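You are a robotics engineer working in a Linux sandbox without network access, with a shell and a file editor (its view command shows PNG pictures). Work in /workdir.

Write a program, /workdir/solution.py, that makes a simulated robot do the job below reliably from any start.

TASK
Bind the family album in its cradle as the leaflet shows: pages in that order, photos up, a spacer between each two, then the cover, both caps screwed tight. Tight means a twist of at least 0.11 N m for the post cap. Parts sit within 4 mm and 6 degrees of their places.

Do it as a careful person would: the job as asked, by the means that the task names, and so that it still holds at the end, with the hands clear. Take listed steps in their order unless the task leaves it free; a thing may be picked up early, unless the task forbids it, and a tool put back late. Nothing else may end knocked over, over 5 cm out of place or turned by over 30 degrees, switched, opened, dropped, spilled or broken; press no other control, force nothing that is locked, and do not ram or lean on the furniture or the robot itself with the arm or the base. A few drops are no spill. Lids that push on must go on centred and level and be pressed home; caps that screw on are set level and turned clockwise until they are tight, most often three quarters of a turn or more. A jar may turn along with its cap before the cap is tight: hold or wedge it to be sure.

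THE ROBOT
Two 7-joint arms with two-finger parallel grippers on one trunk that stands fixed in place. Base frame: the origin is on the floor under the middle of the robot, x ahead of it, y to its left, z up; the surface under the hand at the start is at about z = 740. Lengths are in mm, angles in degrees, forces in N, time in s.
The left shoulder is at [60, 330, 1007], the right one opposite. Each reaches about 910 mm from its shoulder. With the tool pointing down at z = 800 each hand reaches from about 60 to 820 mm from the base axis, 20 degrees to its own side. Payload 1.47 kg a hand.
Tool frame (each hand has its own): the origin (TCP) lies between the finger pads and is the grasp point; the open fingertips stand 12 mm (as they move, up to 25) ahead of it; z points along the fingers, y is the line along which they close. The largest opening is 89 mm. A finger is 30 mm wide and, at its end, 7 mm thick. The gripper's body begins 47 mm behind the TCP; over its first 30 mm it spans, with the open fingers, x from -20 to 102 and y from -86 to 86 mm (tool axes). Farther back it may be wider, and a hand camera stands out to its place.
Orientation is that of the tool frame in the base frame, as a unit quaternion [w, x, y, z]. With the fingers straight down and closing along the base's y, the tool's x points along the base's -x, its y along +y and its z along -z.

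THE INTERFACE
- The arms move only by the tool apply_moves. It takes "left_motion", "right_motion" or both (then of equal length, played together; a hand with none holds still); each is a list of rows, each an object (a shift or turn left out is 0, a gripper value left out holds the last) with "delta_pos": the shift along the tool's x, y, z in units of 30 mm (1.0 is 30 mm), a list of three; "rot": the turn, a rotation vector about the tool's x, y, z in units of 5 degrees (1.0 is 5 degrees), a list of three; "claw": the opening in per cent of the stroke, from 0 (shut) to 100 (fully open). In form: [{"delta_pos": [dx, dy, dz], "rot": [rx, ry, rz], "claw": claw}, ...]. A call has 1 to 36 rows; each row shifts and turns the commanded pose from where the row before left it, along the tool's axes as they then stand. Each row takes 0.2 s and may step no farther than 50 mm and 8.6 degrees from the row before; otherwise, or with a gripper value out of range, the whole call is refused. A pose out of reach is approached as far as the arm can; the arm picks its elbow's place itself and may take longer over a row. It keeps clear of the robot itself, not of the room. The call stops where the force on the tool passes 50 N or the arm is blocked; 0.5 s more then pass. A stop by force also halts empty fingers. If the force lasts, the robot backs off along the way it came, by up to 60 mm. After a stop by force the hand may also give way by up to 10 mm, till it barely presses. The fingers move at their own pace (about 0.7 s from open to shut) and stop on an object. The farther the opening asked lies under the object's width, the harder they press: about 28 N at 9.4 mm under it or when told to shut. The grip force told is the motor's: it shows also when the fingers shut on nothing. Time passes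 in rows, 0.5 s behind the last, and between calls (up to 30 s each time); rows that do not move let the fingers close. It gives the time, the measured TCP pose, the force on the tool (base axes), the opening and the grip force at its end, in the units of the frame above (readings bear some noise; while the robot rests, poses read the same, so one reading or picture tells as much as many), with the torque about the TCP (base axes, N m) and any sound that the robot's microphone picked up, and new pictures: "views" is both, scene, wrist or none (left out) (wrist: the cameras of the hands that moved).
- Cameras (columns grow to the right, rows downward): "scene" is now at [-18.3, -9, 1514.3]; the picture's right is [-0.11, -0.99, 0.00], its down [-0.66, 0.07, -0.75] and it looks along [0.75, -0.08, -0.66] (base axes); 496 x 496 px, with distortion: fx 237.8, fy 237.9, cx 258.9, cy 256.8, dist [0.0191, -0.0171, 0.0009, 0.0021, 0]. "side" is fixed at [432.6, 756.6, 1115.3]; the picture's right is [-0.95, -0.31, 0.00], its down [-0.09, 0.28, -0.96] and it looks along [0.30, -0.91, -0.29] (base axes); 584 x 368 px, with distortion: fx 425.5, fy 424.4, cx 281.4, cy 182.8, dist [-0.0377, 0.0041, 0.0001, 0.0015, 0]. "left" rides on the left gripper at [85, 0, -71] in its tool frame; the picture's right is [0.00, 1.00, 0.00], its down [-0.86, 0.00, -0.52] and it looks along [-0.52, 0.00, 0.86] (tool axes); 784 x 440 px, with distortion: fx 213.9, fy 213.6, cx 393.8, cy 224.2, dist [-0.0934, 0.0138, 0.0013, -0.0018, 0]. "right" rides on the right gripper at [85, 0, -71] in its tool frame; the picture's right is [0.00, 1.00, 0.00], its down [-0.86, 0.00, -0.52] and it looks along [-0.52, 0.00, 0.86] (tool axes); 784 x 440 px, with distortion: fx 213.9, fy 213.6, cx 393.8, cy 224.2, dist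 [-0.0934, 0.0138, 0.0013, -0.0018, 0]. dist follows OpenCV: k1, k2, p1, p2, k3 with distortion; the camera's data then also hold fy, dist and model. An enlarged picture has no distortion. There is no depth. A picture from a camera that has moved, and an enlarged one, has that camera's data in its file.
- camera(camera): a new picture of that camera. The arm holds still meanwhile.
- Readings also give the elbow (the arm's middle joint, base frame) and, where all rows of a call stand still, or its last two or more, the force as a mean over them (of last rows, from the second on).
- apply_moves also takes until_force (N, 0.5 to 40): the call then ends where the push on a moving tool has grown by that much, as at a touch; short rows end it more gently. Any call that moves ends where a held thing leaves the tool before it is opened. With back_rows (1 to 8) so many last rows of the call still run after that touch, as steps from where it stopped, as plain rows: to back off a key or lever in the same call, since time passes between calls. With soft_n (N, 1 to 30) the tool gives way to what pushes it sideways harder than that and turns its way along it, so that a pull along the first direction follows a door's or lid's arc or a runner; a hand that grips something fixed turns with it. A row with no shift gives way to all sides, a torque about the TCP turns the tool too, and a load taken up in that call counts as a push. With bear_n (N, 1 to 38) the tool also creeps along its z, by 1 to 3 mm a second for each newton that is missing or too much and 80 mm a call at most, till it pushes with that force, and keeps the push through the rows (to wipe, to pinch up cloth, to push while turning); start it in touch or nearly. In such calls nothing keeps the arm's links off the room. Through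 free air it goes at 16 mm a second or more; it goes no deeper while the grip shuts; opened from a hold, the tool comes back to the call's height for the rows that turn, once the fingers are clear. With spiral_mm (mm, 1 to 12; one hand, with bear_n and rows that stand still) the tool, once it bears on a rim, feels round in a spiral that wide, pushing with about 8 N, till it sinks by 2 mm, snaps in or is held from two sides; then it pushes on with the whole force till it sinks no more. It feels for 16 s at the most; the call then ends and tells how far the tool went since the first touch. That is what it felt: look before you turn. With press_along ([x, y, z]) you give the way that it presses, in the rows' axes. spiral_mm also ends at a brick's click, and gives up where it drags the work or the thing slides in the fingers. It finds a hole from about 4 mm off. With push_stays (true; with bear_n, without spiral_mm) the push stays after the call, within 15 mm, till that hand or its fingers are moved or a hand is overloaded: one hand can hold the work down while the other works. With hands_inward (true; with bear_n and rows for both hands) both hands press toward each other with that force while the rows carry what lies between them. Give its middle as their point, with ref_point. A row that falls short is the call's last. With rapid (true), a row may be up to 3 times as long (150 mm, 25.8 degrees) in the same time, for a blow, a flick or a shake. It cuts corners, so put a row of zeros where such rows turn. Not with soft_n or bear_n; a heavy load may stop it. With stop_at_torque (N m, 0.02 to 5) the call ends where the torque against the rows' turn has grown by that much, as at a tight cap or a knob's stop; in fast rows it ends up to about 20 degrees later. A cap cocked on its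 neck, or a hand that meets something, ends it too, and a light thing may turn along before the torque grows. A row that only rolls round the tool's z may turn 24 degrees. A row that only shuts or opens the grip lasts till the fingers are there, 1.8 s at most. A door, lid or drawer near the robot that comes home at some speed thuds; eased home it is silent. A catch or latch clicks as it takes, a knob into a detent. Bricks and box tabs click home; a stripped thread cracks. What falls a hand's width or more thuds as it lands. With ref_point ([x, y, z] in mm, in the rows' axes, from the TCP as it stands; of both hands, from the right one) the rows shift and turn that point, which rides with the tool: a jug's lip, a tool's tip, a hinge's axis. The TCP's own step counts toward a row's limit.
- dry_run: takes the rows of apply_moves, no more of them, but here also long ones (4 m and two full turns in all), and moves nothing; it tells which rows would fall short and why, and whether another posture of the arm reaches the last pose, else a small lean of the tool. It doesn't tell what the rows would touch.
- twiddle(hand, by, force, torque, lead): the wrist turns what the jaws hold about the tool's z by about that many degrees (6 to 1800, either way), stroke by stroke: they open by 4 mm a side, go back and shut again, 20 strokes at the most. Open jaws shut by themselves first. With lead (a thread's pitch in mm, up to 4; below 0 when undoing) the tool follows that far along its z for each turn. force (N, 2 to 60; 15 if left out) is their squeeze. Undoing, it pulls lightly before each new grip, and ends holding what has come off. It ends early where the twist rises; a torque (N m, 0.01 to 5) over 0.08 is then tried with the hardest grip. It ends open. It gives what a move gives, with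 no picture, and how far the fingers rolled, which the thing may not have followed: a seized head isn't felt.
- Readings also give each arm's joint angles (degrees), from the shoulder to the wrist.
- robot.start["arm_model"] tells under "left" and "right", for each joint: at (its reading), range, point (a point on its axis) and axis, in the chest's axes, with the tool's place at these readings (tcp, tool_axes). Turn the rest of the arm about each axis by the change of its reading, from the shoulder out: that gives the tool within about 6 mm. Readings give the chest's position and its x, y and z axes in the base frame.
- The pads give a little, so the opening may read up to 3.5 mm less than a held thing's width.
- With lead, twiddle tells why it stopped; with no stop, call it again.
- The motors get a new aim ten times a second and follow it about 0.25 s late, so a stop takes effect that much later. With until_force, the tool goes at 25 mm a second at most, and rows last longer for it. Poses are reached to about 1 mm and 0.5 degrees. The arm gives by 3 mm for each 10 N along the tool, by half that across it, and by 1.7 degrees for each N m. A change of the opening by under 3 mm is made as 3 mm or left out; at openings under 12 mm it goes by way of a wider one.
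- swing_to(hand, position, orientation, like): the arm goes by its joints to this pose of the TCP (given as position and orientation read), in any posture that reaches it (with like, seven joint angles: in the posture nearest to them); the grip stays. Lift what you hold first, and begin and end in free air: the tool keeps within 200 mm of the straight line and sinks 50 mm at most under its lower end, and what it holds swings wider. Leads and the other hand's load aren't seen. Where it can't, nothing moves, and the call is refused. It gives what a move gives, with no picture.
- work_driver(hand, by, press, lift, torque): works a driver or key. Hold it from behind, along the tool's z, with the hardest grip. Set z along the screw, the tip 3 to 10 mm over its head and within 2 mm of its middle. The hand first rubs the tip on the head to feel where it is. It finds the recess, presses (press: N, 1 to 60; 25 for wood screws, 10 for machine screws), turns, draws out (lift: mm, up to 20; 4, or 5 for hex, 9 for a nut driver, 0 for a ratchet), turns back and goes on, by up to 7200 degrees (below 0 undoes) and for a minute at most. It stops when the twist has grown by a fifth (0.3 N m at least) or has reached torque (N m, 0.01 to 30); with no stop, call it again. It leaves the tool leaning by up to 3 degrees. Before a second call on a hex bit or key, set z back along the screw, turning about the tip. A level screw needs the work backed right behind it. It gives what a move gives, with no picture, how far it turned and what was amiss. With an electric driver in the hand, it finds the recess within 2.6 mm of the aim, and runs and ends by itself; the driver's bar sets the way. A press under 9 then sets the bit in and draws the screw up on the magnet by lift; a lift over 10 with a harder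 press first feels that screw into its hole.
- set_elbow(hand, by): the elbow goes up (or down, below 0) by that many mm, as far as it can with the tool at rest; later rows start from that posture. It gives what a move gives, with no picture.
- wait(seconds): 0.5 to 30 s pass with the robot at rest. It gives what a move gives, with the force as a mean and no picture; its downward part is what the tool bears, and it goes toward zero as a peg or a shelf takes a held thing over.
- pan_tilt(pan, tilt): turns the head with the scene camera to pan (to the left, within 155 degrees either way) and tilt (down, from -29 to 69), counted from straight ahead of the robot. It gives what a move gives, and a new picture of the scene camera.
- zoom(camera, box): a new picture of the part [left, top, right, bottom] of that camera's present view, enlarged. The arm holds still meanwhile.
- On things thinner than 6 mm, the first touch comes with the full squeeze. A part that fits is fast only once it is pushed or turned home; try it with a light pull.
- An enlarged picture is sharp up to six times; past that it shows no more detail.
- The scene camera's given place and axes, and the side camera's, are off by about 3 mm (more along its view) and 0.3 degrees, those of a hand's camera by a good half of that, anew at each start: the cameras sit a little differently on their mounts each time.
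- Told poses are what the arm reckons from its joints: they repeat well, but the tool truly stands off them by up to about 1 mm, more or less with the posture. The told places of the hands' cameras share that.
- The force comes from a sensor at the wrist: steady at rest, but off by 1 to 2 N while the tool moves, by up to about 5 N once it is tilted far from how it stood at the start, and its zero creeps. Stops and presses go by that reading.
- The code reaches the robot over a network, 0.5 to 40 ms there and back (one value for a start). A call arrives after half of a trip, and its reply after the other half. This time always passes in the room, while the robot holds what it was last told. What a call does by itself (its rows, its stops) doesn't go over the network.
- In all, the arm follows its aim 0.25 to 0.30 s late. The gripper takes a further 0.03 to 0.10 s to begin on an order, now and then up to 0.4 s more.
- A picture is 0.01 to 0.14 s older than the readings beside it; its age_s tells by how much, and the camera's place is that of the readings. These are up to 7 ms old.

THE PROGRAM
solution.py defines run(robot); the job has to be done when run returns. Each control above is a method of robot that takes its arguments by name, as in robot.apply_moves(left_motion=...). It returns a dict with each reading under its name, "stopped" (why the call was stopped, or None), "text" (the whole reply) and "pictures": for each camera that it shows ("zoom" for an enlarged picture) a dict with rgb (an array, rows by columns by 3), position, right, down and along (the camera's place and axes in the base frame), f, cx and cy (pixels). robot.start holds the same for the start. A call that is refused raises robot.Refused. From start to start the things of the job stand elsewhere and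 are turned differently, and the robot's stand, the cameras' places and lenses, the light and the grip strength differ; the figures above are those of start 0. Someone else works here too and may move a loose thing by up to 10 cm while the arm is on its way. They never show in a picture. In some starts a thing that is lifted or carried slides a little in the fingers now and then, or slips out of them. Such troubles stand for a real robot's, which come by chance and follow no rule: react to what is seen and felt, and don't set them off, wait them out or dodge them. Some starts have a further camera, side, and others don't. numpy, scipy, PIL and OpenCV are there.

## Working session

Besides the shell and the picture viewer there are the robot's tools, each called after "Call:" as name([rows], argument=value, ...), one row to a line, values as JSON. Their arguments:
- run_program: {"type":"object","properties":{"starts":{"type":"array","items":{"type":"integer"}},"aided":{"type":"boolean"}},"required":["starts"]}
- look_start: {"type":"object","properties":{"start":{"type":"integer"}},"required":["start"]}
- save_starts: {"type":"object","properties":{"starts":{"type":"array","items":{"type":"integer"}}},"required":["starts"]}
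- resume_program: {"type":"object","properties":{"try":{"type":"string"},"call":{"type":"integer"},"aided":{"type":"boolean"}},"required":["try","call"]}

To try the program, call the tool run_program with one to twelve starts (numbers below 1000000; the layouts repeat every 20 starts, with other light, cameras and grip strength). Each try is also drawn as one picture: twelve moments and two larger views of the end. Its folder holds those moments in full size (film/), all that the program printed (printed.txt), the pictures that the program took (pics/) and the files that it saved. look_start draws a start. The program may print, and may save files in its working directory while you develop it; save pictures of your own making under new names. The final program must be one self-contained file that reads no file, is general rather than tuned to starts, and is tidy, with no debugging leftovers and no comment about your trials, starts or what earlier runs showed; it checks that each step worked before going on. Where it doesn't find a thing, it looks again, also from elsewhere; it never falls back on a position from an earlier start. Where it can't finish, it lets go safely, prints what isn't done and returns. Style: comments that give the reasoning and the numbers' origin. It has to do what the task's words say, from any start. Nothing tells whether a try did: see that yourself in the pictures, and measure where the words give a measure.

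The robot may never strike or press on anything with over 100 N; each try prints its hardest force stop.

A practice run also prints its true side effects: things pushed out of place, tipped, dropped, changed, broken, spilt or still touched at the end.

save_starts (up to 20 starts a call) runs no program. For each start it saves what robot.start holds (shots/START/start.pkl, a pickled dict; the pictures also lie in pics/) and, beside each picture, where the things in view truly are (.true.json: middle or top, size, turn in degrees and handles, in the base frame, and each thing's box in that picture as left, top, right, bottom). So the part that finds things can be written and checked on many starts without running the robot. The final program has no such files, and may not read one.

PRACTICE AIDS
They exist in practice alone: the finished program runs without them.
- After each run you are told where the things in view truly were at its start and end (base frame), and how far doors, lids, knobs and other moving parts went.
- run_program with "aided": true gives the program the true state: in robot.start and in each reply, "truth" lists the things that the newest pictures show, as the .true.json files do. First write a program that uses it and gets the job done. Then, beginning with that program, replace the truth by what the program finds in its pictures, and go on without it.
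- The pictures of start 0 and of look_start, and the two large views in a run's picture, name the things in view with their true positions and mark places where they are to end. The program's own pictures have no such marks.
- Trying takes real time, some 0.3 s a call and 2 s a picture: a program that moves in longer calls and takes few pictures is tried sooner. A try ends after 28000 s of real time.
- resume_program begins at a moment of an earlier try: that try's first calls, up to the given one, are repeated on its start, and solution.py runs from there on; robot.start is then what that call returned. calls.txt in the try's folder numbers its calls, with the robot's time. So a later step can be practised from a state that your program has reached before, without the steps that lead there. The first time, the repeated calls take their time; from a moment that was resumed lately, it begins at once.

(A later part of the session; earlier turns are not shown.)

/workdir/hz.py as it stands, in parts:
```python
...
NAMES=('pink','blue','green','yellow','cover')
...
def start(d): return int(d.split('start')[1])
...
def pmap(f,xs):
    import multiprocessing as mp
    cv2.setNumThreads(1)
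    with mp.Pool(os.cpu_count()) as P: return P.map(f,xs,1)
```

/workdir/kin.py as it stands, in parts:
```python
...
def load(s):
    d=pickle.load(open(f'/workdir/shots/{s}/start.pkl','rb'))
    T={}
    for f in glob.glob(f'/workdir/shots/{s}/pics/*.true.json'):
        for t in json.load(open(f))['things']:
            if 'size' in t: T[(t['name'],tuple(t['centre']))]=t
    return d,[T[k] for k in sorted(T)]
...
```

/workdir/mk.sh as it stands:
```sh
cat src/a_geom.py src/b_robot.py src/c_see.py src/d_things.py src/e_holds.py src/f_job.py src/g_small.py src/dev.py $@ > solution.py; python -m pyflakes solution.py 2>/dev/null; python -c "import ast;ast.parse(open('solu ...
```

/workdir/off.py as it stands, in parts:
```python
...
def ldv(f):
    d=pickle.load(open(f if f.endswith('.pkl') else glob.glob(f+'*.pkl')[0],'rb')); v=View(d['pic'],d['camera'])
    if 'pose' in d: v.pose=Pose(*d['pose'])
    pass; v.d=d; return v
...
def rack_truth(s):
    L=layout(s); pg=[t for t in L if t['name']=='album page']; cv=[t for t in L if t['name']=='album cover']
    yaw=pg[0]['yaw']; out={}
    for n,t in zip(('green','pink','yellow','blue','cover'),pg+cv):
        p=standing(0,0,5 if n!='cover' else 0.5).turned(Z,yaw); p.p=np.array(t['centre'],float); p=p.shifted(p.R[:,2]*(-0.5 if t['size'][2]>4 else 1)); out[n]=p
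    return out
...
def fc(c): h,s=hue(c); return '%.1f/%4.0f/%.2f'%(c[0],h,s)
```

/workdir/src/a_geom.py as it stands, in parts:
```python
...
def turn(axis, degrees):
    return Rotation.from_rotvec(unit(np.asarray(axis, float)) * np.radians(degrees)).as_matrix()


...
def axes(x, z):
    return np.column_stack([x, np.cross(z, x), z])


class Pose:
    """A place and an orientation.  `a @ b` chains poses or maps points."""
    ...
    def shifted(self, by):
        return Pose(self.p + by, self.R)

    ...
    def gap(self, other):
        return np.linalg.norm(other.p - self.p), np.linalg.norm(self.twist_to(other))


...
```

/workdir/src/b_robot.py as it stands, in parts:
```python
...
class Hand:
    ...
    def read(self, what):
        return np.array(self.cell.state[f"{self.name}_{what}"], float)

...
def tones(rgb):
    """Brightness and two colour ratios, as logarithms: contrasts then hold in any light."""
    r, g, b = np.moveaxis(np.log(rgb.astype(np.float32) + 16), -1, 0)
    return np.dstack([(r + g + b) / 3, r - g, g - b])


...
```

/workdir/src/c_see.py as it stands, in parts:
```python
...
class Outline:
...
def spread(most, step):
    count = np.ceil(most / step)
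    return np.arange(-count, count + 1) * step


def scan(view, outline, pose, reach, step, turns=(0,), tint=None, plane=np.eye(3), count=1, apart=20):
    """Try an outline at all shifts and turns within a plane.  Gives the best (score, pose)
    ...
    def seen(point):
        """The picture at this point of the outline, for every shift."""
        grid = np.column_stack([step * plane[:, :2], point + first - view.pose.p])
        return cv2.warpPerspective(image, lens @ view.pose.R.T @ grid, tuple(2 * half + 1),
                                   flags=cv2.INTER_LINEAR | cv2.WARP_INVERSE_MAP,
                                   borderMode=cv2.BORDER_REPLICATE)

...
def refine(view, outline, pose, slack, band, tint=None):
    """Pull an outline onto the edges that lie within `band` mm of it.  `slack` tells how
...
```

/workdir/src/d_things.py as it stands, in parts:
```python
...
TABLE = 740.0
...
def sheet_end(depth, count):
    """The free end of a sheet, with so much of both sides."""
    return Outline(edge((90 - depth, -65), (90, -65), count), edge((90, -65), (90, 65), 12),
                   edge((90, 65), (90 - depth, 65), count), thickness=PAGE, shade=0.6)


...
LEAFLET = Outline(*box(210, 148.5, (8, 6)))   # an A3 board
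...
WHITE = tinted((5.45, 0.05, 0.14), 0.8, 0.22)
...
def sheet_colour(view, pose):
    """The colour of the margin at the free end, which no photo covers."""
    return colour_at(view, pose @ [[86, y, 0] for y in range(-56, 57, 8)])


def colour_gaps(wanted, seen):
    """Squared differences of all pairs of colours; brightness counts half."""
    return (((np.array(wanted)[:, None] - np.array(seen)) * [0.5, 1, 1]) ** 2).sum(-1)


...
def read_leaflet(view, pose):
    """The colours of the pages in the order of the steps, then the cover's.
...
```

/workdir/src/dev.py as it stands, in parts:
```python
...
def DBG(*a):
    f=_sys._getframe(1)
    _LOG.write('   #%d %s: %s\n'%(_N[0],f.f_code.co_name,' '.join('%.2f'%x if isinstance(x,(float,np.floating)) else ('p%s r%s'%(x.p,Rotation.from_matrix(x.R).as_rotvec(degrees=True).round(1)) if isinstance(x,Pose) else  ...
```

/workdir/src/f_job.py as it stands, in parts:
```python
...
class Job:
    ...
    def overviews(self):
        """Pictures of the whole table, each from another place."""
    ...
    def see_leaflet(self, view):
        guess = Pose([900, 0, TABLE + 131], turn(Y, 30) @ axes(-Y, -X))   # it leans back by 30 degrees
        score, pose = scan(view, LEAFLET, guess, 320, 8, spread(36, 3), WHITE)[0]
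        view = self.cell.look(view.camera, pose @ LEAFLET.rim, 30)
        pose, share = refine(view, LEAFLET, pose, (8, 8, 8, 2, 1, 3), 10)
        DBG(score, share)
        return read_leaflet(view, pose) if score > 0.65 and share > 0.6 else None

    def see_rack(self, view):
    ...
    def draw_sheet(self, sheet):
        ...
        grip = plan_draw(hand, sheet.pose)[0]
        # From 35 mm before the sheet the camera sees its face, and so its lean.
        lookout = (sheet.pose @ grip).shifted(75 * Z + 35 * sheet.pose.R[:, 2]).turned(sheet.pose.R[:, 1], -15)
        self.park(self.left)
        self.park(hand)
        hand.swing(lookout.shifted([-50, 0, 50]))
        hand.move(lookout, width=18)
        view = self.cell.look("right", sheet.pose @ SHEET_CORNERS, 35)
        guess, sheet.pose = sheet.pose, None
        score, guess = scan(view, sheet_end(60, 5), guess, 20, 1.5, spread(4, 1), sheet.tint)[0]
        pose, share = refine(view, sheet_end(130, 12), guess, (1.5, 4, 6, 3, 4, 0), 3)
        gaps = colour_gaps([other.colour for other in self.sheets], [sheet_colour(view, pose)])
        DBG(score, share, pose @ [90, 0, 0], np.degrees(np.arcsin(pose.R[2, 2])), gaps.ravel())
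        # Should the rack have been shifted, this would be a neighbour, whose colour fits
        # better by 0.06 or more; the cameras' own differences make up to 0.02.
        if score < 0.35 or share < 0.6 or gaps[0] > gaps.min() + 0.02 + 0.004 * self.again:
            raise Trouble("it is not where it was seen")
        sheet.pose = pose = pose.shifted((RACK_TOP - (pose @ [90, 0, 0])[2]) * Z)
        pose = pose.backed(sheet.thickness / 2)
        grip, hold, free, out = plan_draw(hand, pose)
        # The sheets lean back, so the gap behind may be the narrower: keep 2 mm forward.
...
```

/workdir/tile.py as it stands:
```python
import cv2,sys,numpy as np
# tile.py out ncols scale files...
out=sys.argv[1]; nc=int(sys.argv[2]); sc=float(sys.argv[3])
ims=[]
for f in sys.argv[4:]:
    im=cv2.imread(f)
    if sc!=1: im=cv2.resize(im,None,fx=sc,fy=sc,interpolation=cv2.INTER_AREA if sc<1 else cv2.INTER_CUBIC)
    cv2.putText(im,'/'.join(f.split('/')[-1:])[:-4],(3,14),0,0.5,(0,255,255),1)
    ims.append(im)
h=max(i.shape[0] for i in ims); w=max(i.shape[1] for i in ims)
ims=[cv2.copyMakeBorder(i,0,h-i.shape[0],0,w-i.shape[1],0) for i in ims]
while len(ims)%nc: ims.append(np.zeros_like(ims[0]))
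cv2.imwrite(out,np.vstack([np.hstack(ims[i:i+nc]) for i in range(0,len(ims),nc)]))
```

View /workdir/v/a.jpg

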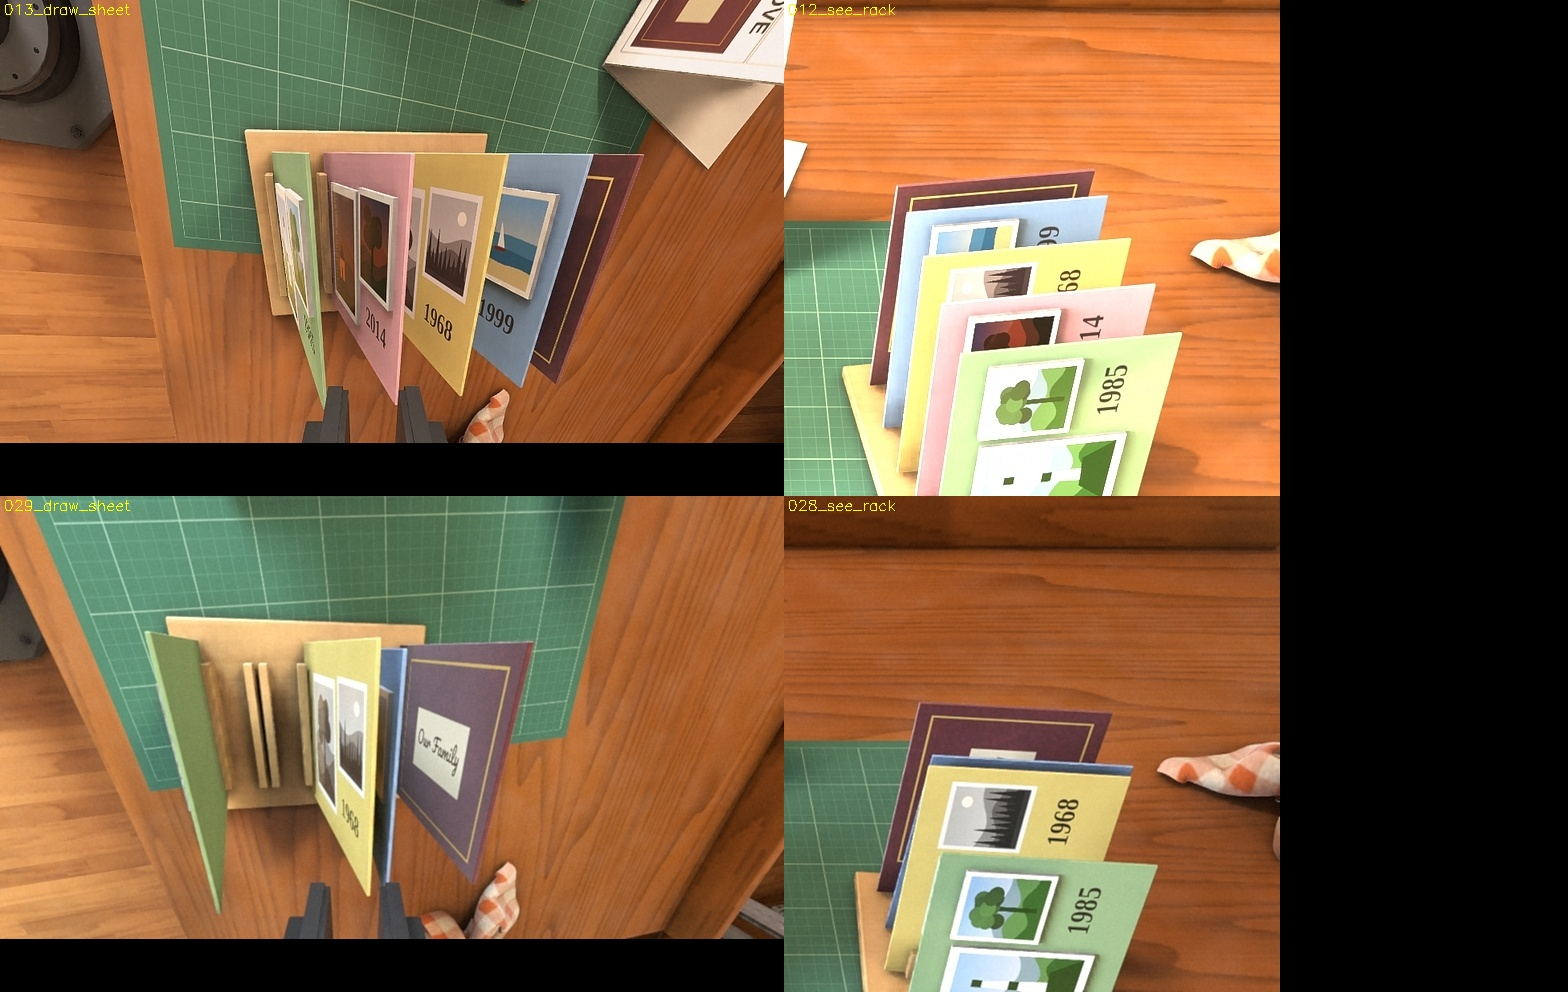

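```bash
cd /workdir && cat > col.py <<'E'
exec(open('hz.py').read())
RUNS=sorted(glob.glob('runs/037*')+glob.glob('runs/045*')+glob.glob('runs/046*')+glob.glob('runs/047*')+glob.glob('runs/036*')+glob.glob('runs/032*'))
def leaf(d):
    v=ldv(sorted(glob.glob(d+'/*overviews.pkl'))[0]); w=ldv(sorted(glob.glob(d+'/*see_leaflet.pkl'))[0])
    guess = Pose([900, 0, TABLE + 131], turn(Y, 30) @ axes(-Y, -X))
    score, pose = scan(v, LEAFLET, guess, 320, 8, spread(36, 3), WHITE)[0]
    pose, share = refine(w, LEAFLET, pose, (8, 8, 8, 2, 1, 3), 10)
    return read_leaflet(w,pose)
def one(d):
    try: C=leaf(d)
    except Exception as e: return d,None,[]
    T=rack_truth(start(d)); out=[]
    for l in open(d+'/log.txt'):
        m=re.match(r'\s+#(\d+) draw_sheet: ([\d.]+) ([\d.]+) \[([^\]]*)\] ([-\d.]+) \[([^\]]*)\]',l)
        if not m: continue
        n=int(m.group(1)); k=5-len(m.group(6).split()); top=np.array([float(x) for x in m.group(4).split()])
        g=T[NAMES[k]]
        if np.linalg.norm(g@[90,0,0]-top)>6: continue
        v=ldv(d+'/%03d_draw_sheet'%n); g=g.shifted(top-g@[90,0,0])
        pose,share=refine(v,sheet_end(130,12),g,(1.5,4,6,3,4,0),3)
        out.append((n,k,float(m.group(2)),sheet_colour(v,pose),(pose.p,pose.R)))
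    return d,C,out
if __name__=='__main__':
    R=pmap(one,RUNS); pickle.dump(R,open('col.pk','wb'))
    for k in range(5):
        rows=[(o[2],d[5:],C[k],o[3]) for d,C,O in R if C is not None for o in O if o[1]==k]
        rows.sort(key=lambda r:r[0]); seen=set()
        print(NAMES[k],len(rows),'leaflet',np.percentile([r[2] for r in rows],[0,50,100],axis=0).T.round(2).tolist(),'hand',np.percentile([r[3] for r in rows],[0,50,100],axis=0).T.round(2).tolist())
        for r in rows:
            if r[1] in seen: continue
            seen.add(r[1]); print('   ',r[0],r[1],r[2],fc(r[2]),r[3],fc(r[3]))
            if len(seen)>2: break
E
python col.py | sed 's/0000000[0-9]*//g; s/9999999[0-9]*//g' | cut -c1-260
```

```text
pink 72 leaflet [[4.96, 5.17, 5.56], [0.01, 0.36, 0.44], [-0.0, 0.08, 0.17]] hand [[4.46, 5.13, 5.4], [0.18, 0.3, 0.38], [-0.08, 0.01, 0.16]]
    0.28 047_start304 [5.56 0.01 0.09] 5.6/  84/0.08 [5.12 0.35 0.03] 5.1/  35/0.30
    0.4 036_start101 [5.15 0.36 0.09] 5.1/  41/0.33 [4.46 0.34 0.12] 4.5/  45/0.34
    0.58 045_start216 [5.21 0.36 0.06] 5.2/  38/0.32 [5.29 0.36 0.06] 5.3/  37/0.32
blue 59 leaflet [[4.78, 4.98, 5.2], [-0.18, -0.1, -0.01], [-0.16, -0.09, -0.01]] hand [[4.62, 5.01, 5.34], [-0.21, -0.12, -0.02], [-0.21, -0.12, 0.11]]
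    0.64 037_start201 [ 4.85 -0.07 -0.09] 4.9/-117/0.11 [ 5.34 -0.18 -0.18] 5.3/-120/0.25
    0.68 032_start17 [ 4.94 -0.12 -0.11] 4.9/-122/0.16 [ 4.84 -0.05  0.11] 4.8/ 118/0.08
    0.69 036_start17 [ 4.94 -0.12 -0.11] 4.9/-122/0.16 [ 4.85 -0.04  0.09] 4.9/ 118/0.07
green 63 leaflet [[4.67, 4.94, 5.07], [-0.21, -0.11, -0.01], [0.31, 0.41, 0.51]] hand [[4.59, 5.03, 5.39], [-0.21, -0.12, -0.04], [0.23, 0.31, 0.4]]
    0.57 037_start201 [ 4.76 -0.12  0.39] 4.8/ 108/0.28 [ 5.38 -0.17  0.23] 5.4/ 134/0.17
    0.57 045_start201 [ 4.77 -0.12  0.38] 4.8/ 107/0.28 [ 5.36 -0.17  0.23] 5.4/ 136/0.17
    0.6 046_start201 [ 4.77 -0.12  0.38] 4.8/ 107/0.28 [ 5.33 -0.17  0.23] 5.3/ 135/0.17
yellow 50 leaflet [[4.87, 5.06, 5.26], [0.1, 0.18, 0.26], [0.5, 0.6, 0.66]] hand [[4.76, 5.13, 5.5], [-0.03, 0.14, 0.23], [0.26, 0.51, 0.62]]
    0.51 037_start211 [5.16 0.22 0.59] 5.2/  75/0.60 [5.19 0.07 0.42] 5.2/  82/0.38
    0.52 036_start3 [5.26 0.18 0.62] 5.3/  77/0.59 [5.41 0.07 0.43] 5.4/  83/0.38
    0.55 032_start9 [4.88 0.14 0.57] 4.9/  80/0.53 [5.32 0.06 0.41] 5.3/  83/0.36
cover 45 leaflet [[4.07, 4.26, 4.45], [0.41, 0.49, 0.59], [-0.02, 0.06, 0.18]] hand [[4.38, 4.85, 5.28], [0.16, 0.23, 0.34], [-0.05, 0.03, 0.13]]
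    0.4 045_start201 [4.14 0.48 0.04] 4.1/  34/0.41 [ 5.28  0.16 -0.01] 5.3/  27/0.13
    0.41 046_start201 [4.14 0.48 0.05] 4.1/  34/0.41 [ 5.26  0.16 -0.01] 5.3/  27/0.13
    0.42 036_start104 [4.07 0.49 0.02] 4.1/  32/0.41 [4.85 0.25 0.  ] 4.8/  31/0.20
```

```bash
cd /workdir && python -c "
import pickle
for d,C,O in pickle.load(open('col.pk','rb')):
    if '304' in d or '224' in d: print(d,[c.round(2).tolist() for c in C])" | sed 's/0000000[0-9]*//g; s/9999999[0-9]*//g'; python tile.py v/a.jpg 3 1 runs/047_start304/002_see_leaflet.jpg runs/047_start304/001_overviews.jpg runs/046_start224/002_see_leaflet.jpg
```

```text
runs/046_start224 [[5.21999979019165, 0.36000001430511475, 0.07999999821186066], [5.039999961853027, -0.12999999523162842, -0.07999999821186066], [4.96999979019165, -0.12999999523162842, 0.4099999964237213], [5.119999885559082, 0.17000000178813934, 0.6100000143051147], [4.309999942779541, 0.4699999988079071, 0.07999999821186066]]
runs/047_start304 [[5.559999942779541, 0.00, 0.09000000357627869], [5.559999942779541, -0.09000000357627869, -0.00], [5.440000057220459, -0.07999999821186066, 0.4099999964237213], [5.46999979019165, 0.0, 0.4], [4.880000114440918, 0.5, 0.07999999821186066]]
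```

View /workdir/v/a.jpg

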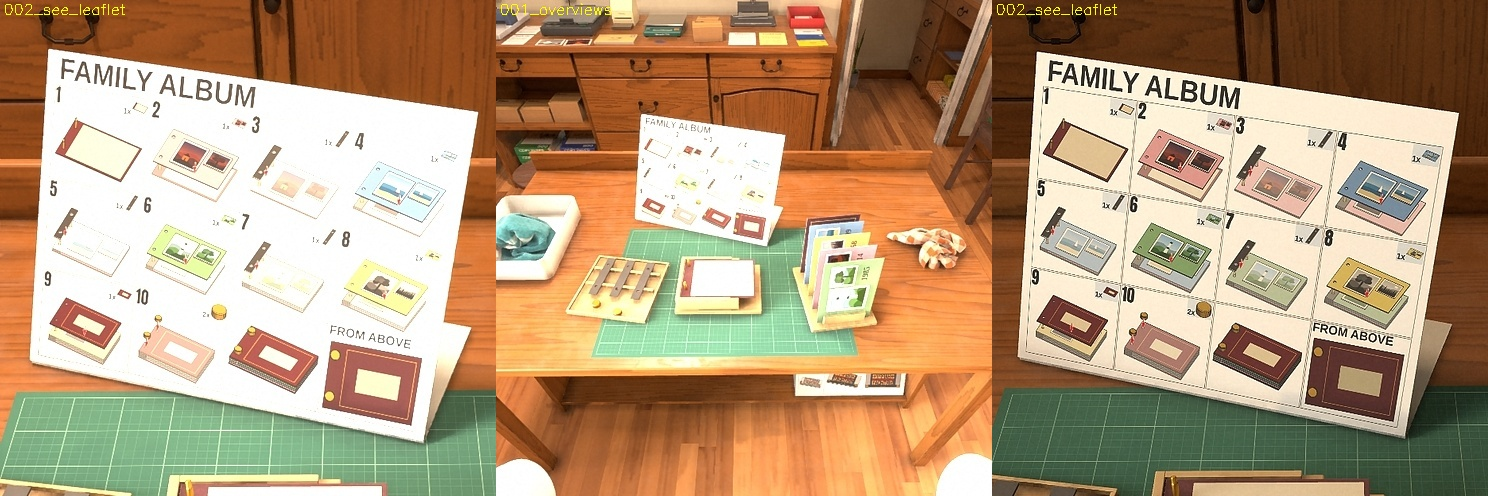

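Call:
save_starts(starts=[1000,1001,1002,1003,1004,1005,1006,1007,1008,1009,1010,1011,1012,1013,1014,1015,1016,1017,1018,1019])

```text
shots/1000: start.pkl, pics/000_scene.true.json, pics/000_right.true.json, pics/000_left.true.json, pics/000_side.true.json
shots/1001: start.pkl, pics/000_scene.true.json, pics/000_right.true.json, pics/000_left.true.json, pics/000_side.true.json
shots/1002: start.pkl, pics/000_scene.true.json, pics/000_right.true.json, pics/000_left.true.json, pics/000_side.true.json
shots/1003: start.pkl, pics/000_scene.true.json, pics/000_right.true.json, pics/000_left.true.json, pics/000_side.true.json
shots/1004: start.pkl, pics/000_scene.true.json, pics/000_right.true.json, pics/000_left.true.json, pics/000_side.true.json
shots/1005: start.pkl, pics/000_scene.true.json, pics/000_right.true.json, pics/000_left.true.json, pics/000_side.true.json
shots/1006: start.pkl, pics/000_scene.true.json, pics/000_right.true.json, pics/000_left.true.json, pics/000_side.true.json
shots/1007: start.pkl, pics/000_scene.true.json, pics/000_right.true.json, pics/000_left.true.json, pics/000_side.true.json
shots/1008: start.pkl, pics/000_scene.true.json, pics/000_right.true.json, pics/000_left.true.json, pics/000_side.true.json
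shots/1009: start.pkl, pics/000_scene.true.json, pics/000_right.true.json, pics/000_left.true.json, pics/000_side.true.json
shots/1010: start.pkl, pics/000_scene.true.json, pics/000_right.true.json, pics/000_left.true.json, pics/000_side.true.json
shots/1011: start.pkl, pics/000_scene.true.json, pics/000_right.true.json, pics/000_left.true.json, pics/000_side.true.json
shots/1012: start.pkl, pics/000_scene.true.json, pics/000_right.true.json, pics/000_left.true.json, pics/000_side.true.json
shots/1013: start.pkl, pics/000_scene.true.json, pics/000_right.true.json, pics/000_left.true.json, pics/000_side.true.json
shots/1014: start.pkl, pics/000_scene.true.json, pics/000_right.true.json, pics/000_left.true.json, pics/000_side.true.json
shots/1015: start.pkl, pics/000_scene.true.json, pics/000_right.true.json, pics/000_left.true.json, pics/000_side.true.json
shots/1016: start.pkl, pics/000_scene.true.json, pics/000_right.true.json, pics/000_left.true.json, pics/000_side.true.json
shots/1017: start.pkl, pics/000_scene.true.json, pics/000_right.true.json, pics/000_left.true.json, pics/000_side.true.json
shots/1018: start.pkl, pics/000_scene.true.json, pics/000_right.true.json, pics/000_left.true.json, pics/000_side.true.json
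shots/1019: start.pkl, pics/000_scene.true.json, pics/000_right.true.json, pics/000_left.true.json, pics/000_side.true.json
```

Call:
save_starts(starts=[1020,1021,1022,1023,1024,1025,1026,1027,1028,1029,1030,1031,1032,1033,1034,1035,1036,1037,1038,1039])

```text
shots/1020: start.pkl, pics/000_scene.true.json, pics/000_right.true.json, pics/000_left.true.json, pics/000_side.true.json
shots/1021: start.pkl, pics/000_scene.true.json, pics/000_right.true.json, pics/000_left.true.json, pics/000_side.true.json
shots/1022: start.pkl, pics/000_scene.true.json, pics/000_right.true.json, pics/000_left.true.json, pics/000_side.true.json
shots/1023: start.pkl, pics/000_scene.true.json, pics/000_right.true.json, pics/000_left.true.json, pics/000_side.true.json
shots/1024: start.pkl, pics/000_scene.true.json, pics/000_right.true.json, pics/000_left.true.json, pics/000_side.true.json
shots/1025: start.pkl, pics/000_scene.true.json, pics/000_right.true.json, pics/000_left.true.json, pics/000_side.true.json
shots/1026: start.pkl, pics/000_scene.true.json, pics/000_right.true.json, pics/000_left.true.json, pics/000_side.true.json
shots/1027: start.pkl, pics/000_scene.true.json, pics/000_right.true.json, pics/000_left.true.json, pics/000_side.true.json
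shots/1028: start.pkl, pics/000_scene.true.json, pics/000_right.true.json, pics/000_left.true.json, pics/000_side.true.json
shots/1029: start.pkl, pics/000_scene.true.json, pics/000_right.true.json, pics/000_left.true.json, pics/000_side.true.json
shots/1030: start.pkl, pics/000_scene.true.json, pics/000_right.true.json, pics/000_left.true.json, pics/000_side.true.json
shots/1031: start.pkl, pics/000_scene.true.json, pics/000_right.true.json, pics/000_left.true.json, pics/000_side.true.json
shots/1032: start.pkl, pics/000_scene.true.json, pics/000_right.true.json, pics/000_left.true.json, pics/000_side.true.json
shots/1033: start.pkl, pics/000_scene.true.json, pics/000_right.true.json, pics/000_left.true.json, pics/000_side.true.json
shots/1034: start.pkl, pics/000_scene.true.json, pics/000_right.true.json, pics/000_left.true.json, pics/000_side.true.json
shots/1035: start.pkl, pics/000_scene.true.json, pics/000_right.true.json, pics/000_left.true.json, pics/000_side.true.json
shots/1036: start.pkl, pics/000_scene.true.json, pics/000_right.true.json, pics/000_left.true.json, pics/000_side.true.json
shots/1037: start.pkl, pics/000_scene.true.json, pics/000_right.true.json, pics/000_left.true.json, pics/000_side.true.json
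shots/1038: start.pkl, pics/000_scene.true.json, pics/000_right.true.json, pics/000_left.true.json, pics/000_side.true.json
shots/1039: start.pkl, pics/000_scene.true.json, pics/000_right.true.json, pics/000_left.true.json, pics/000_side.true.json
```

Call:
save_starts(starts=[1040,1041,1042,1043,1044,1045,1046,1047,1048,1049,1050,1051,1052,1053,1054,1055,1056,1057,1058,1059])

```text
shots/1040: start.pkl, pics/000_scene.true.json, pics/000_right.true.json, pics/000_left.true.json, pics/000_side.true.json
shots/1041: start.pkl, pics/000_scene.true.json, pics/000_right.true.json, pics/000_left.true.json, pics/000_side.true.json
shots/1042: start.pkl, pics/000_scene.true.json, pics/000_right.true.json, pics/000_left.true.json, pics/000_side.true.json
shots/1043: start.pkl, pics/000_scene.true.json, pics/000_right.true.json, pics/000_left.true.json, pics/000_side.true.json
shots/1044: start.pkl, pics/000_scene.true.json, pics/000_right.true.json, pics/000_left.true.json, pics/000_side.true.json
shots/1045: start.pkl, pics/000_scene.true.json, pics/000_right.true.json, pics/000_left.true.json, pics/000_side.true.json
shots/1046: start.pkl, pics/000_scene.true.json, pics/000_right.true.json, pics/000_left.true.json, pics/000_side.true.json
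shots/1047: start.pkl, pics/000_scene.true.json, pics/000_right.true.json, pics/000_left.true.json, pics/000_side.true.json
shots/1048: start.pkl, pics/000_scene.true.json, pics/000_right.true.json, pics/000_left.true.json, pics/000_side.true.json
shots/1049: start.pkl, pics/000_scene.true.json, pics/000_right.true.json, pics/000_left.true.json, pics/000_side.true.json
shots/1050: start.pkl, pics/000_scene.true.json, pics/000_right.true.json, pics/000_left.true.json, pics/000_side.true.json
shots/1051: start.pkl, pics/000_scene.true.json, pics/000_right.true.json, pics/000_left.true.json, pics/000_side.true.json
shots/1052: start.pkl, pics/000_scene.true.json, pics/000_right.true.json, pics/000_left.true.json, pics/000_side.true.json
shots/1053: start.pkl, pics/000_scene.true.json, pics/000_right.true.json, pics/000_left.true.json, pics/000_side.true.json
shots/1054: start.pkl, pics/000_scene.true.json, pics/000_right.true.json, pics/000_left.true.json, pics/000_side.true.json
shots/1055: start.pkl, pics/000_scene.true.json, pics/000_right.true.json, pics/000_left.true.json, pics/000_side.true.json
shots/1056: start.pkl, pics/000_scene.true.json, pics/000_right.true.json, pics/000_left.true.json, pics/000_side.true.json
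shots/1057: start.pkl, pics/000_scene.true.json, pics/000_right.true.json, pics/000_left.true.json, pics/000_side.true.json
shots/1058: start.pkl, pics/000_scene.true.json, pics/000_right.true.json, pics/000_left.true.json, pics/000_side.true.json
shots/1059: start.pkl, pics/000_scene.true.json, pics/000_right.true.json, pics/000_left.true.json, pics/000_side.true.json
```

Call:
save_starts(starts=[1060,1061,1062,1063,1064,1065,1066,1067,1068,1069,1070,1071,1072,1073,1074,1075,1076,1077,1078,1079])

```text
shots/1060: start.pkl, pics/000_scene.true.json, pics/000_right.true.json, pics/000_left.true.json, pics/000_side.true.json
shots/1061: start.pkl, pics/000_scene.true.json, pics/000_right.true.json, pics/000_left.true.json, pics/000_side.true.json
shots/1062: start.pkl, pics/000_scene.true.json, pics/000_right.true.json, pics/000_left.true.json, pics/000_side.true.json
shots/1063: start.pkl, pics/000_scene.true.json, pics/000_right.true.json, pics/000_left.true.json, pics/000_side.true.json
shots/1064: start.pkl, pics/000_scene.true.json, pics/000_right.true.json, pics/000_left.true.json, pics/000_side.true.json
shots/1065: start.pkl, pics/000_scene.true.json, pics/000_right.true.json, pics/000_left.true.json, pics/000_side.true.json
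shots/1066: start.pkl, pics/000_scene.true.json, pics/000_right.true.json, pics/000_left.true.json, pics/000_side.true.json
shots/1067: start.pkl, pics/000_scene.true.json, pics/000_right.true.json, pics/000_left.true.json, pics/000_side.true.json
shots/1068: start.pkl, pics/000_scene.true.json, pics/000_right.true.json, pics/000_left.true.json, pics/000_side.true.json
shots/1069: start.pkl, pics/000_scene.true.json, pics/000_right.true.json, pics/000_left.true.json, pics/000_side.true.json
shots/1070: start.pkl, pics/000_scene.true.json, pics/000_right.true.json, pics/000_left.true.json, pics/000_side.true.json
shots/1071: start.pkl, pics/000_scene.true.json, pics/000_right.true.json, pics/000_left.true.json, pics/000_side.true.json
shots/1072: start.pkl, pics/000_scene.true.json, pics/000_right.true.json, pics/000_left.true.json, pics/000_side.true.json
shots/1073: start.pkl, pics/000_scene.true.json, pics/000_right.true.json, pics/000_left.true.json, pics/000_side.true.json
shots/1074: start.pkl, pics/000_scene.true.json, pics/000_right.true.json, pics/000_left.true.json, pics/000_side.true.json
shots/1075: start.pkl, pics/000_scene.true.json, pics/000_right.true.json, pics/000_left.true.json, pics/000_side.true.json
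shots/1076: start.pkl, pics/000_scene.true.json, pics/000_right.true.json, pics/000_left.true.json, pics/000_side.true.json
shots/1077: start.pkl, pics/000_scene.true.json, pics/000_right.true.json, pics/000_left.true.json, pics/000_side.true.json
shots/1078: start.pkl, pics/000_scene.true.json, pics/000_right.true.json, pics/000_left.true.json, pics/000_side.true.json
shots/1079: start.pkl, pics/000_scene.true.json, pics/000_right.true.json, pics/000_left.true.json, pics/000_side.true.json
```

Call:
save_starts(starts=[1080,1081,1082,1083,1084,1085,1086,1087,1088,1089,1090,1091,1092,1093,1094,1095,1096,1097,1098,1099])

```text
shots/1080: start.pkl, pics/000_scene.true.json, pics/000_right.true.json, pics/000_left.true.json, pics/000_side.true.json
shots/1081: start.pkl, pics/000_scene.true.json, pics/000_right.true.json, pics/000_left.true.json, pics/000_side.true.json
shots/1082: start.pkl, pics/000_scene.true.json, pics/000_right.true.json, pics/000_left.true.json, pics/000_side.true.json
shots/1083: start.pkl, pics/000_scene.true.json, pics/000_right.true.json, pics/000_left.true.json, pics/000_side.true.json
shots/1084: start.pkl, pics/000_scene.true.json, pics/000_right.true.json, pics/000_left.true.json, pics/000_side.true.json
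shots/1085: start.pkl, pics/000_scene.true.json, pics/000_right.true.json, pics/000_left.true.json, pics/000_side.true.json
shots/1086: start.pkl, pics/000_scene.true.json, pics/000_right.true.json, pics/000_left.true.json, pics/000_side.true.json
shots/1087: start.pkl, pics/000_scene.true.json, pics/000_right.true.json, pics/000_left.true.json, pics/000_side.true.json
shots/1088: start.pkl, pics/000_scene.true.json, pics/000_right.true.json, pics/000_left.true.json, pics/000_side.true.json
shots/1089: start.pkl, pics/000_scene.true.json, pics/000_right.true.json, pics/000_left.true.json, pics/000_side.true.json
shots/1090: start.pkl, pics/000_scene.true.json, pics/000_right.true.json, pics/000_left.true.json, pics/000_side.true.json
shots/1091: start.pkl, pics/000_scene.true.json, pics/000_right.true.json, pics/000_left.true.json, pics/000_side.true.json
shots/1092: start.pkl, pics/000_scene.true.json, pics/000_right.true.json, pics/000_left.true.json, pics/000_side.true.json
shots/1093: start.pkl, pics/000_scene.true.json, pics/000_right.true.json, pics/000_left.true.json, pics/000_side.true.json
shots/1094: start.pkl, pics/000_scene.true.json, pics/000_right.true.json, pics/000_left.true.json, pics/000_side.true.json
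shots/1095: start.pkl, pics/000_scene.true.json, pics/000_right.true.json, pics/000_left.true.json, pics/000_side.true.json
shots/1096: start.pkl, pics/000_scene.true.json, pics/000_right.true.json, pics/000_left.true.json, pics/000_side.true.json
shots/1097: start.pkl, pics/000_scene.true.json, pics/000_right.true.json, pics/000_left.true.json, pics/000_side.true.json
shots/1098: start.pkl, pics/000_scene.true.json, pics/000_right.true.json, pics/000_left.true.json, pics/000_side.true.json
shots/1099: start.pkl, pics/000_scene.true.json, pics/000_right.true.json, pics/000_left.true.json, pics/000_side.true.json
```

Call:
save_starts(starts=[1100,1101,1102,1103,1104,1105,1106,1107,1108,1109,1110,1111,1112,1113,1114,1115,1116,1117,1118,1119])

```text
shots/1100: start.pkl, pics/000_scene.true.json, pics/000_right.true.json, pics/000_left.true.json, pics/000_side.true.json
shots/1101: start.pkl, pics/000_scene.true.json, pics/000_right.true.json, pics/000_left.true.json, pics/000_side.true.json
shots/1102: start.pkl, pics/000_scene.true.json, pics/000_right.true.json, pics/000_left.true.json, pics/000_side.true.json
shots/1103: start.pkl, pics/000_scene.true.json, pics/000_right.true.json, pics/000_left.true.json, pics/000_side.true.json
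shots/1104: start.pkl, pics/000_scene.true.json, pics/000_right.true.json, pics/000_left.true.json, pics/000_side.true.json
shots/1105: start.pkl, pics/000_scene.true.json, pics/000_right.true.json, pics/000_left.true.json, pics/000_side.true.json
shots/1106: start.pkl, pics/000_scene.true.json, pics/000_right.true.json, pics/000_left.true.json, pics/000_side.true.json
shots/1107: start.pkl, pics/000_scene.true.json, pics/000_right.true.json, pics/000_left.true.json, pics/000_side.true.json
shots/1108: start.pkl, pics/000_scene.true.json, pics/000_right.true.json, pics/000_left.true.json, pics/000_side.true.json
shots/1109: start.pkl, pics/000_scene.true.json, pics/000_right.true.json, pics/000_left.true.json, pics/000_side.true.json
shots/1110: start.pkl, pics/000_scene.true.json, pics/000_right.true.json, pics/000_left.true.json, pics/000_side.true.json
shots/1111: start.pkl, pics/000_scene.true.json, pics/000_right.true.json, pics/000_left.true.json, pics/000_side.true.json
shots/1112: start.pkl, pics/000_scene.true.json, pics/000_right.true.json, pics/000_left.true.json, pics/000_side.true.json
shots/1113: start.pkl, pics/000_scene.true.json, pics/000_right.true.json, pics/000_left.true.json, pics/000_side.true.json
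shots/1114: start.pkl, pics/000_scene.true.json, pics/000_right.true.json, pics/000_left.true.json, pics/000_side.true.json
shots/1115: start.pkl, pics/000_scene.true.json, pics/000_right.true.json, pics/000_left.true.json, pics/000_side.true.json
shots/1116: start.pkl, pics/000_scene.true.json, pics/000_right.true.json, pics/000_left.true.json, pics/000_side.true.json
shots/1117: start.pkl, pics/000_scene.true.json, pics/000_right.true.json, pics/000_left.true.json, pics/000_side.true.json
shots/1118: start.pkl, pics/000_scene.true.json, pics/000_right.true.json, pics/000_left.true.json, pics/000_side.true.json
shots/1119: start.pkl, pics/000_scene.true.json, pics/000_right.true.json, pics/000_left.true.json, pics/000_side.true.json
```

Call:
save_starts(starts=[304,1124,1144,1164,1184,1204,1224,1244,1121,1141,1161,1181,1201,1221,1241,1261,1281,1264,1284,201])

```text
shots/304: start.pkl, pics/000_scene.true.json, pics/000_right.true.json, pics/000_left.true.json, pics/000_side.true.json
shots/1124: start.pkl, pics/000_scene.true.json, pics/000_right.true.json, pics/000_left.true.json, pics/000_side.true.json
shots/1144: start.pkl, pics/000_scene.true.json, pics/000_right.true.json, pics/000_left.true.json, pics/000_side.true.json
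shots/1164: start.pkl, pics/000_scene.true.json, pics/000_right.true.json, pics/000_left.true.json, pics/000_side.true.json
shots/1184: start.pkl, pics/000_scene.true.json, pics/000_right.true.json, pics/000_left.true.json, pics/000_side.true.json
shots/1204: start.pkl, pics/000_scene.true.json, pics/000_right.true.json, pics/000_left.true.json, pics/000_side.true.json
shots/1224: start.pkl, pics/000_scene.true.json, pics/000_right.true.json, pics/000_left.true.json, pics/000_side.true.json
shots/1244: start.pkl, pics/000_scene.true.json, pics/000_right.true.json, pics/000_left.true.json, pics/000_side.true.json
shots/1121: start.pkl, pics/000_scene.true.json, pics/000_right.true.json, pics/000_left.true.json, pics/000_side.true.json
shots/1141: start.pkl, pics/000_scene.true.json, pics/000_right.true.json, pics/000_left.true.json, pics/000_side.true.json
shots/1161: start.pkl, pics/000_scene.true.json, pics/000_right.true.json, pics/000_left.true.json, pics/000_side.true.json
shots/1181: start.pkl, pics/000_scene.true.json, pics/000_right.true.json, pics/000_left.true.json, pics/000_side.true.json
shots/1201: start.pkl, pics/000_scene.true.json, pics/000_right.true.json, pics/000_left.true.json, pics/000_side.true.json
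shots/1221: start.pkl, pics/000_scene.true.json, pics/000_right.true.json, pics/000_left.true.json, pics/000_side.true.json
shots/1241: start.pkl, pics/000_scene.true.json, pics/000_right.true.json, pics/000_left.true.json, pics/000_side.true.json
shots/1261: start.pkl, pics/000_scene.true.json, pics/000_right.true.json, pics/000_left.true.json, pics/000_side.true.json
shots/1281: start.pkl, pics/000_scene.true.json, pics/000_right.true.json, pics/000_left.true.json, pics/000_side.true.json
shots/1264: start.pkl, pics/000_scene.true.json, pics/000_right.true.json, pics/000_left.true.json, pics/000_side.true.json
shots/1284: start.pkl, pics/000_scene.true.json, pics/000_right.true.json, pics/000_left.true.json, pics/000_side.true.json
shots/201: start.pkl, pics/000_scene.true.json, pics/000_right.true.json, pics/000_left.true.json, pics/000_side.true.json
```

```bash
cd /workdir && cat > expo.py <<'E'
exec(open('hz.py').read())
# the cutting mat's colour in each camera tells exposure and cast
def one(s):
    st=pickle.load(open(f'shots/{s}/start.pkl','rb')); out={}
    for c in('scene','left','right'):
        t=tones(st['pictures'][c]['rgb']); m=(t[...,1]<-0.15)&(t[...,2]>0.03)
        out[c]=np.median(t[m],axis=0) if m.sum()>800 else np.full(3,np.nan)
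        out[c+'clip']=(st['pictures'][c]['rgb'].max(2)>=252).mean()
        g=cv2.cvtColor(st['pictures'][c]['rgb'],cv2.COLOR_RGB2GRAY).astype(np.float32)
        out[c+'noise']=np.median(np.abs(g-cv2.GaussianBlur(g,(0,0),1.2)))/np.median(g)
    return s,out
S=sorted(int(d.split('/')[1]) for d in glob.glob('shots/*'))
R=dict(pmap(one,S))
for c in('scene','left','right'):
    for k,n in enumerate(('bright','r-g','g-b')):
        v=sorted((R[s][c][k],s) for s in S if not np.isnan(R[s][c][k]))
        print(c,n,'lo',' '.join('%d:%.2f'%(s,x) for x,s in v[:4]),'| med %.2f | hi'%v[len(v)//2][0],' '.join('%d:%.2f'%(s,x) for x,s in v[-6:]))
    v=sorted((R[s][c+'noise'],s) for s in S); print(c,'noise lo',' '.join('%d:%.3f'%(s,x) for x,s in v[:3]),'hi',' '.join('%d:%.3f'%(s,x) for x,s in v[-3:]))
print(R[304],R[201])
E
python expo.py | cut -c1-250
```

```text
scene bright lo 1019:4.30 1042:4.35 1002:4.40 1021:4.40 | med 4.65 | hi 1284:4.88 905:4.88 1063:4.88 1095:4.90 903:4.95 304:5.03
scene r-g lo 1094:-0.43 1010:-0.37 1070:-0.36 1083:-0.36 | med -0.30 | hi 1095:-0.25 1124:-0.25 1003:-0.25 1006:-0.23 1106:-0.21 1099:-0.20
scene g-b lo 1094:0.13 903:0.14 911:0.16 1050:0.17 | med 0.22 | hi 1063:0.27 14:0.27 1073:0.27 1102:0.28 1099:0.28 1106:0.29
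scene noise lo 1264:0.009 1023:0.009 1114:0.009 hi 1015:0.025 10:0.025 1021:0.026
left bright lo 1091:4.48 1042:4.51 1001:4.55 1046:4.55 | med 4.81 | hi 1095:5.17 1007:5.20 17:5.20 1284:5.21 1070:5.29 1008:5.30
left r-g lo 1025:-0.40 1049:-0.38 1118:-0.38 1071:-0.37 | med -0.30 | hi 1114:-0.24 1082:-0.24 1062:-0.24 1089:-0.23 1104:-0.21 1141:-0.19
left g-b lo 903:0.12 1070:0.14 1025:0.15 917:0.15 | med 0.22 | hi 1010:0.27 1062:0.28 1055:0.28 1102:0.29 1141:0.29 1104:0.29
left noise lo 1024:0.007 1070:0.007 1008:0.008 hi 1018:0.020 1032:0.022 1091:0.023
right bright lo 1042:4.54 16:4.62 1020:4.62 913:4.64 | med 4.84 | hi 1063:5.15 1144:5.15 1023:5.15 1055:5.17 19:5.18 17:5.20
right r-g lo 8:-0.39 903:-0.38 1161:-0.38 1002:-0.37 | med -0.31 | hi 1085:-0.25 1045:-0.25 1184:-0.24 1144:-0.23 1090:-0.22 19:-0.22
right g-b lo 903:0.10 1036:0.14 1043:0.15 1111:0.15 | med 0.21 | hi 1093:0.27 1005:0.27 1045:0.27 1007:0.28 1063:0.28 1107:0.30
right noise lo 1067:0.008 919:0.008 1097:0.008 hi 1181:0.020 1042:0.020 1084:0.023
{'scene': array([ 5.03, -0.3 ,  0.23], dtype=float32), 'sceneclip': np.float64(0.19538973074921956), 'scenenoise': np.float32(0.010618592), 'left': array([ 4.69, -0.31,  0.24], dtype=float32), 'leftclip': np.float64(0.04288033395176252), 'leftnoise':
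```

```bash
cd /workdir && python - <<'E'
def sub(f,a,b):
    s=open(f).read(); assert s.count(a)==1,(f,a,s.count(a)); open(f,'w').write(s.replace(a,b))
sub('src/f_job.py','''        DBG(score, share)
        return read_leaflet(view, pose) if score > 0.65 and share > 0.6 else None
''','''        colours = read_leaflet(view, pose)
        DBG(score, share, np.array(colours).ravel())
        # Above this brightness a colour is clipped; another camera may show it better.
        clipped = max(colour[0] for colour in colours) > 5.35 + 0.1 * self.again
        return colours if score > 0.65 and share > 0.6 and not clipped else None
''')
sub('src/f_job.py','''        guess, sheet.pose = sheet.pose, None
''','''        nearby = [other.colour for other in self.sheets if other.pose.gap(sheet.pose)[0] < 105]
        guess, sheet.pose = sheet.pose, None
''')
sub('src/f_job.py','colour_gaps([other.colour for other in self.sheets], [sheet_colour(view, pose)])','colour_gaps(nearby, [sheet_colour(view, pose)])')
sub('src/f_job.py','DBG(score, share, pose @ [90, 0, 0], np.degrees(np.arcsin(pose.R[2, 2])), gaps.ravel())','DBG(score, share, pose @ [90, 0, 0], np.degrees(np.arcsin(pose.R[2, 2])), gaps.ravel(), sheet.name)')
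E
sh mk.sh
```

```text
(no output)
```

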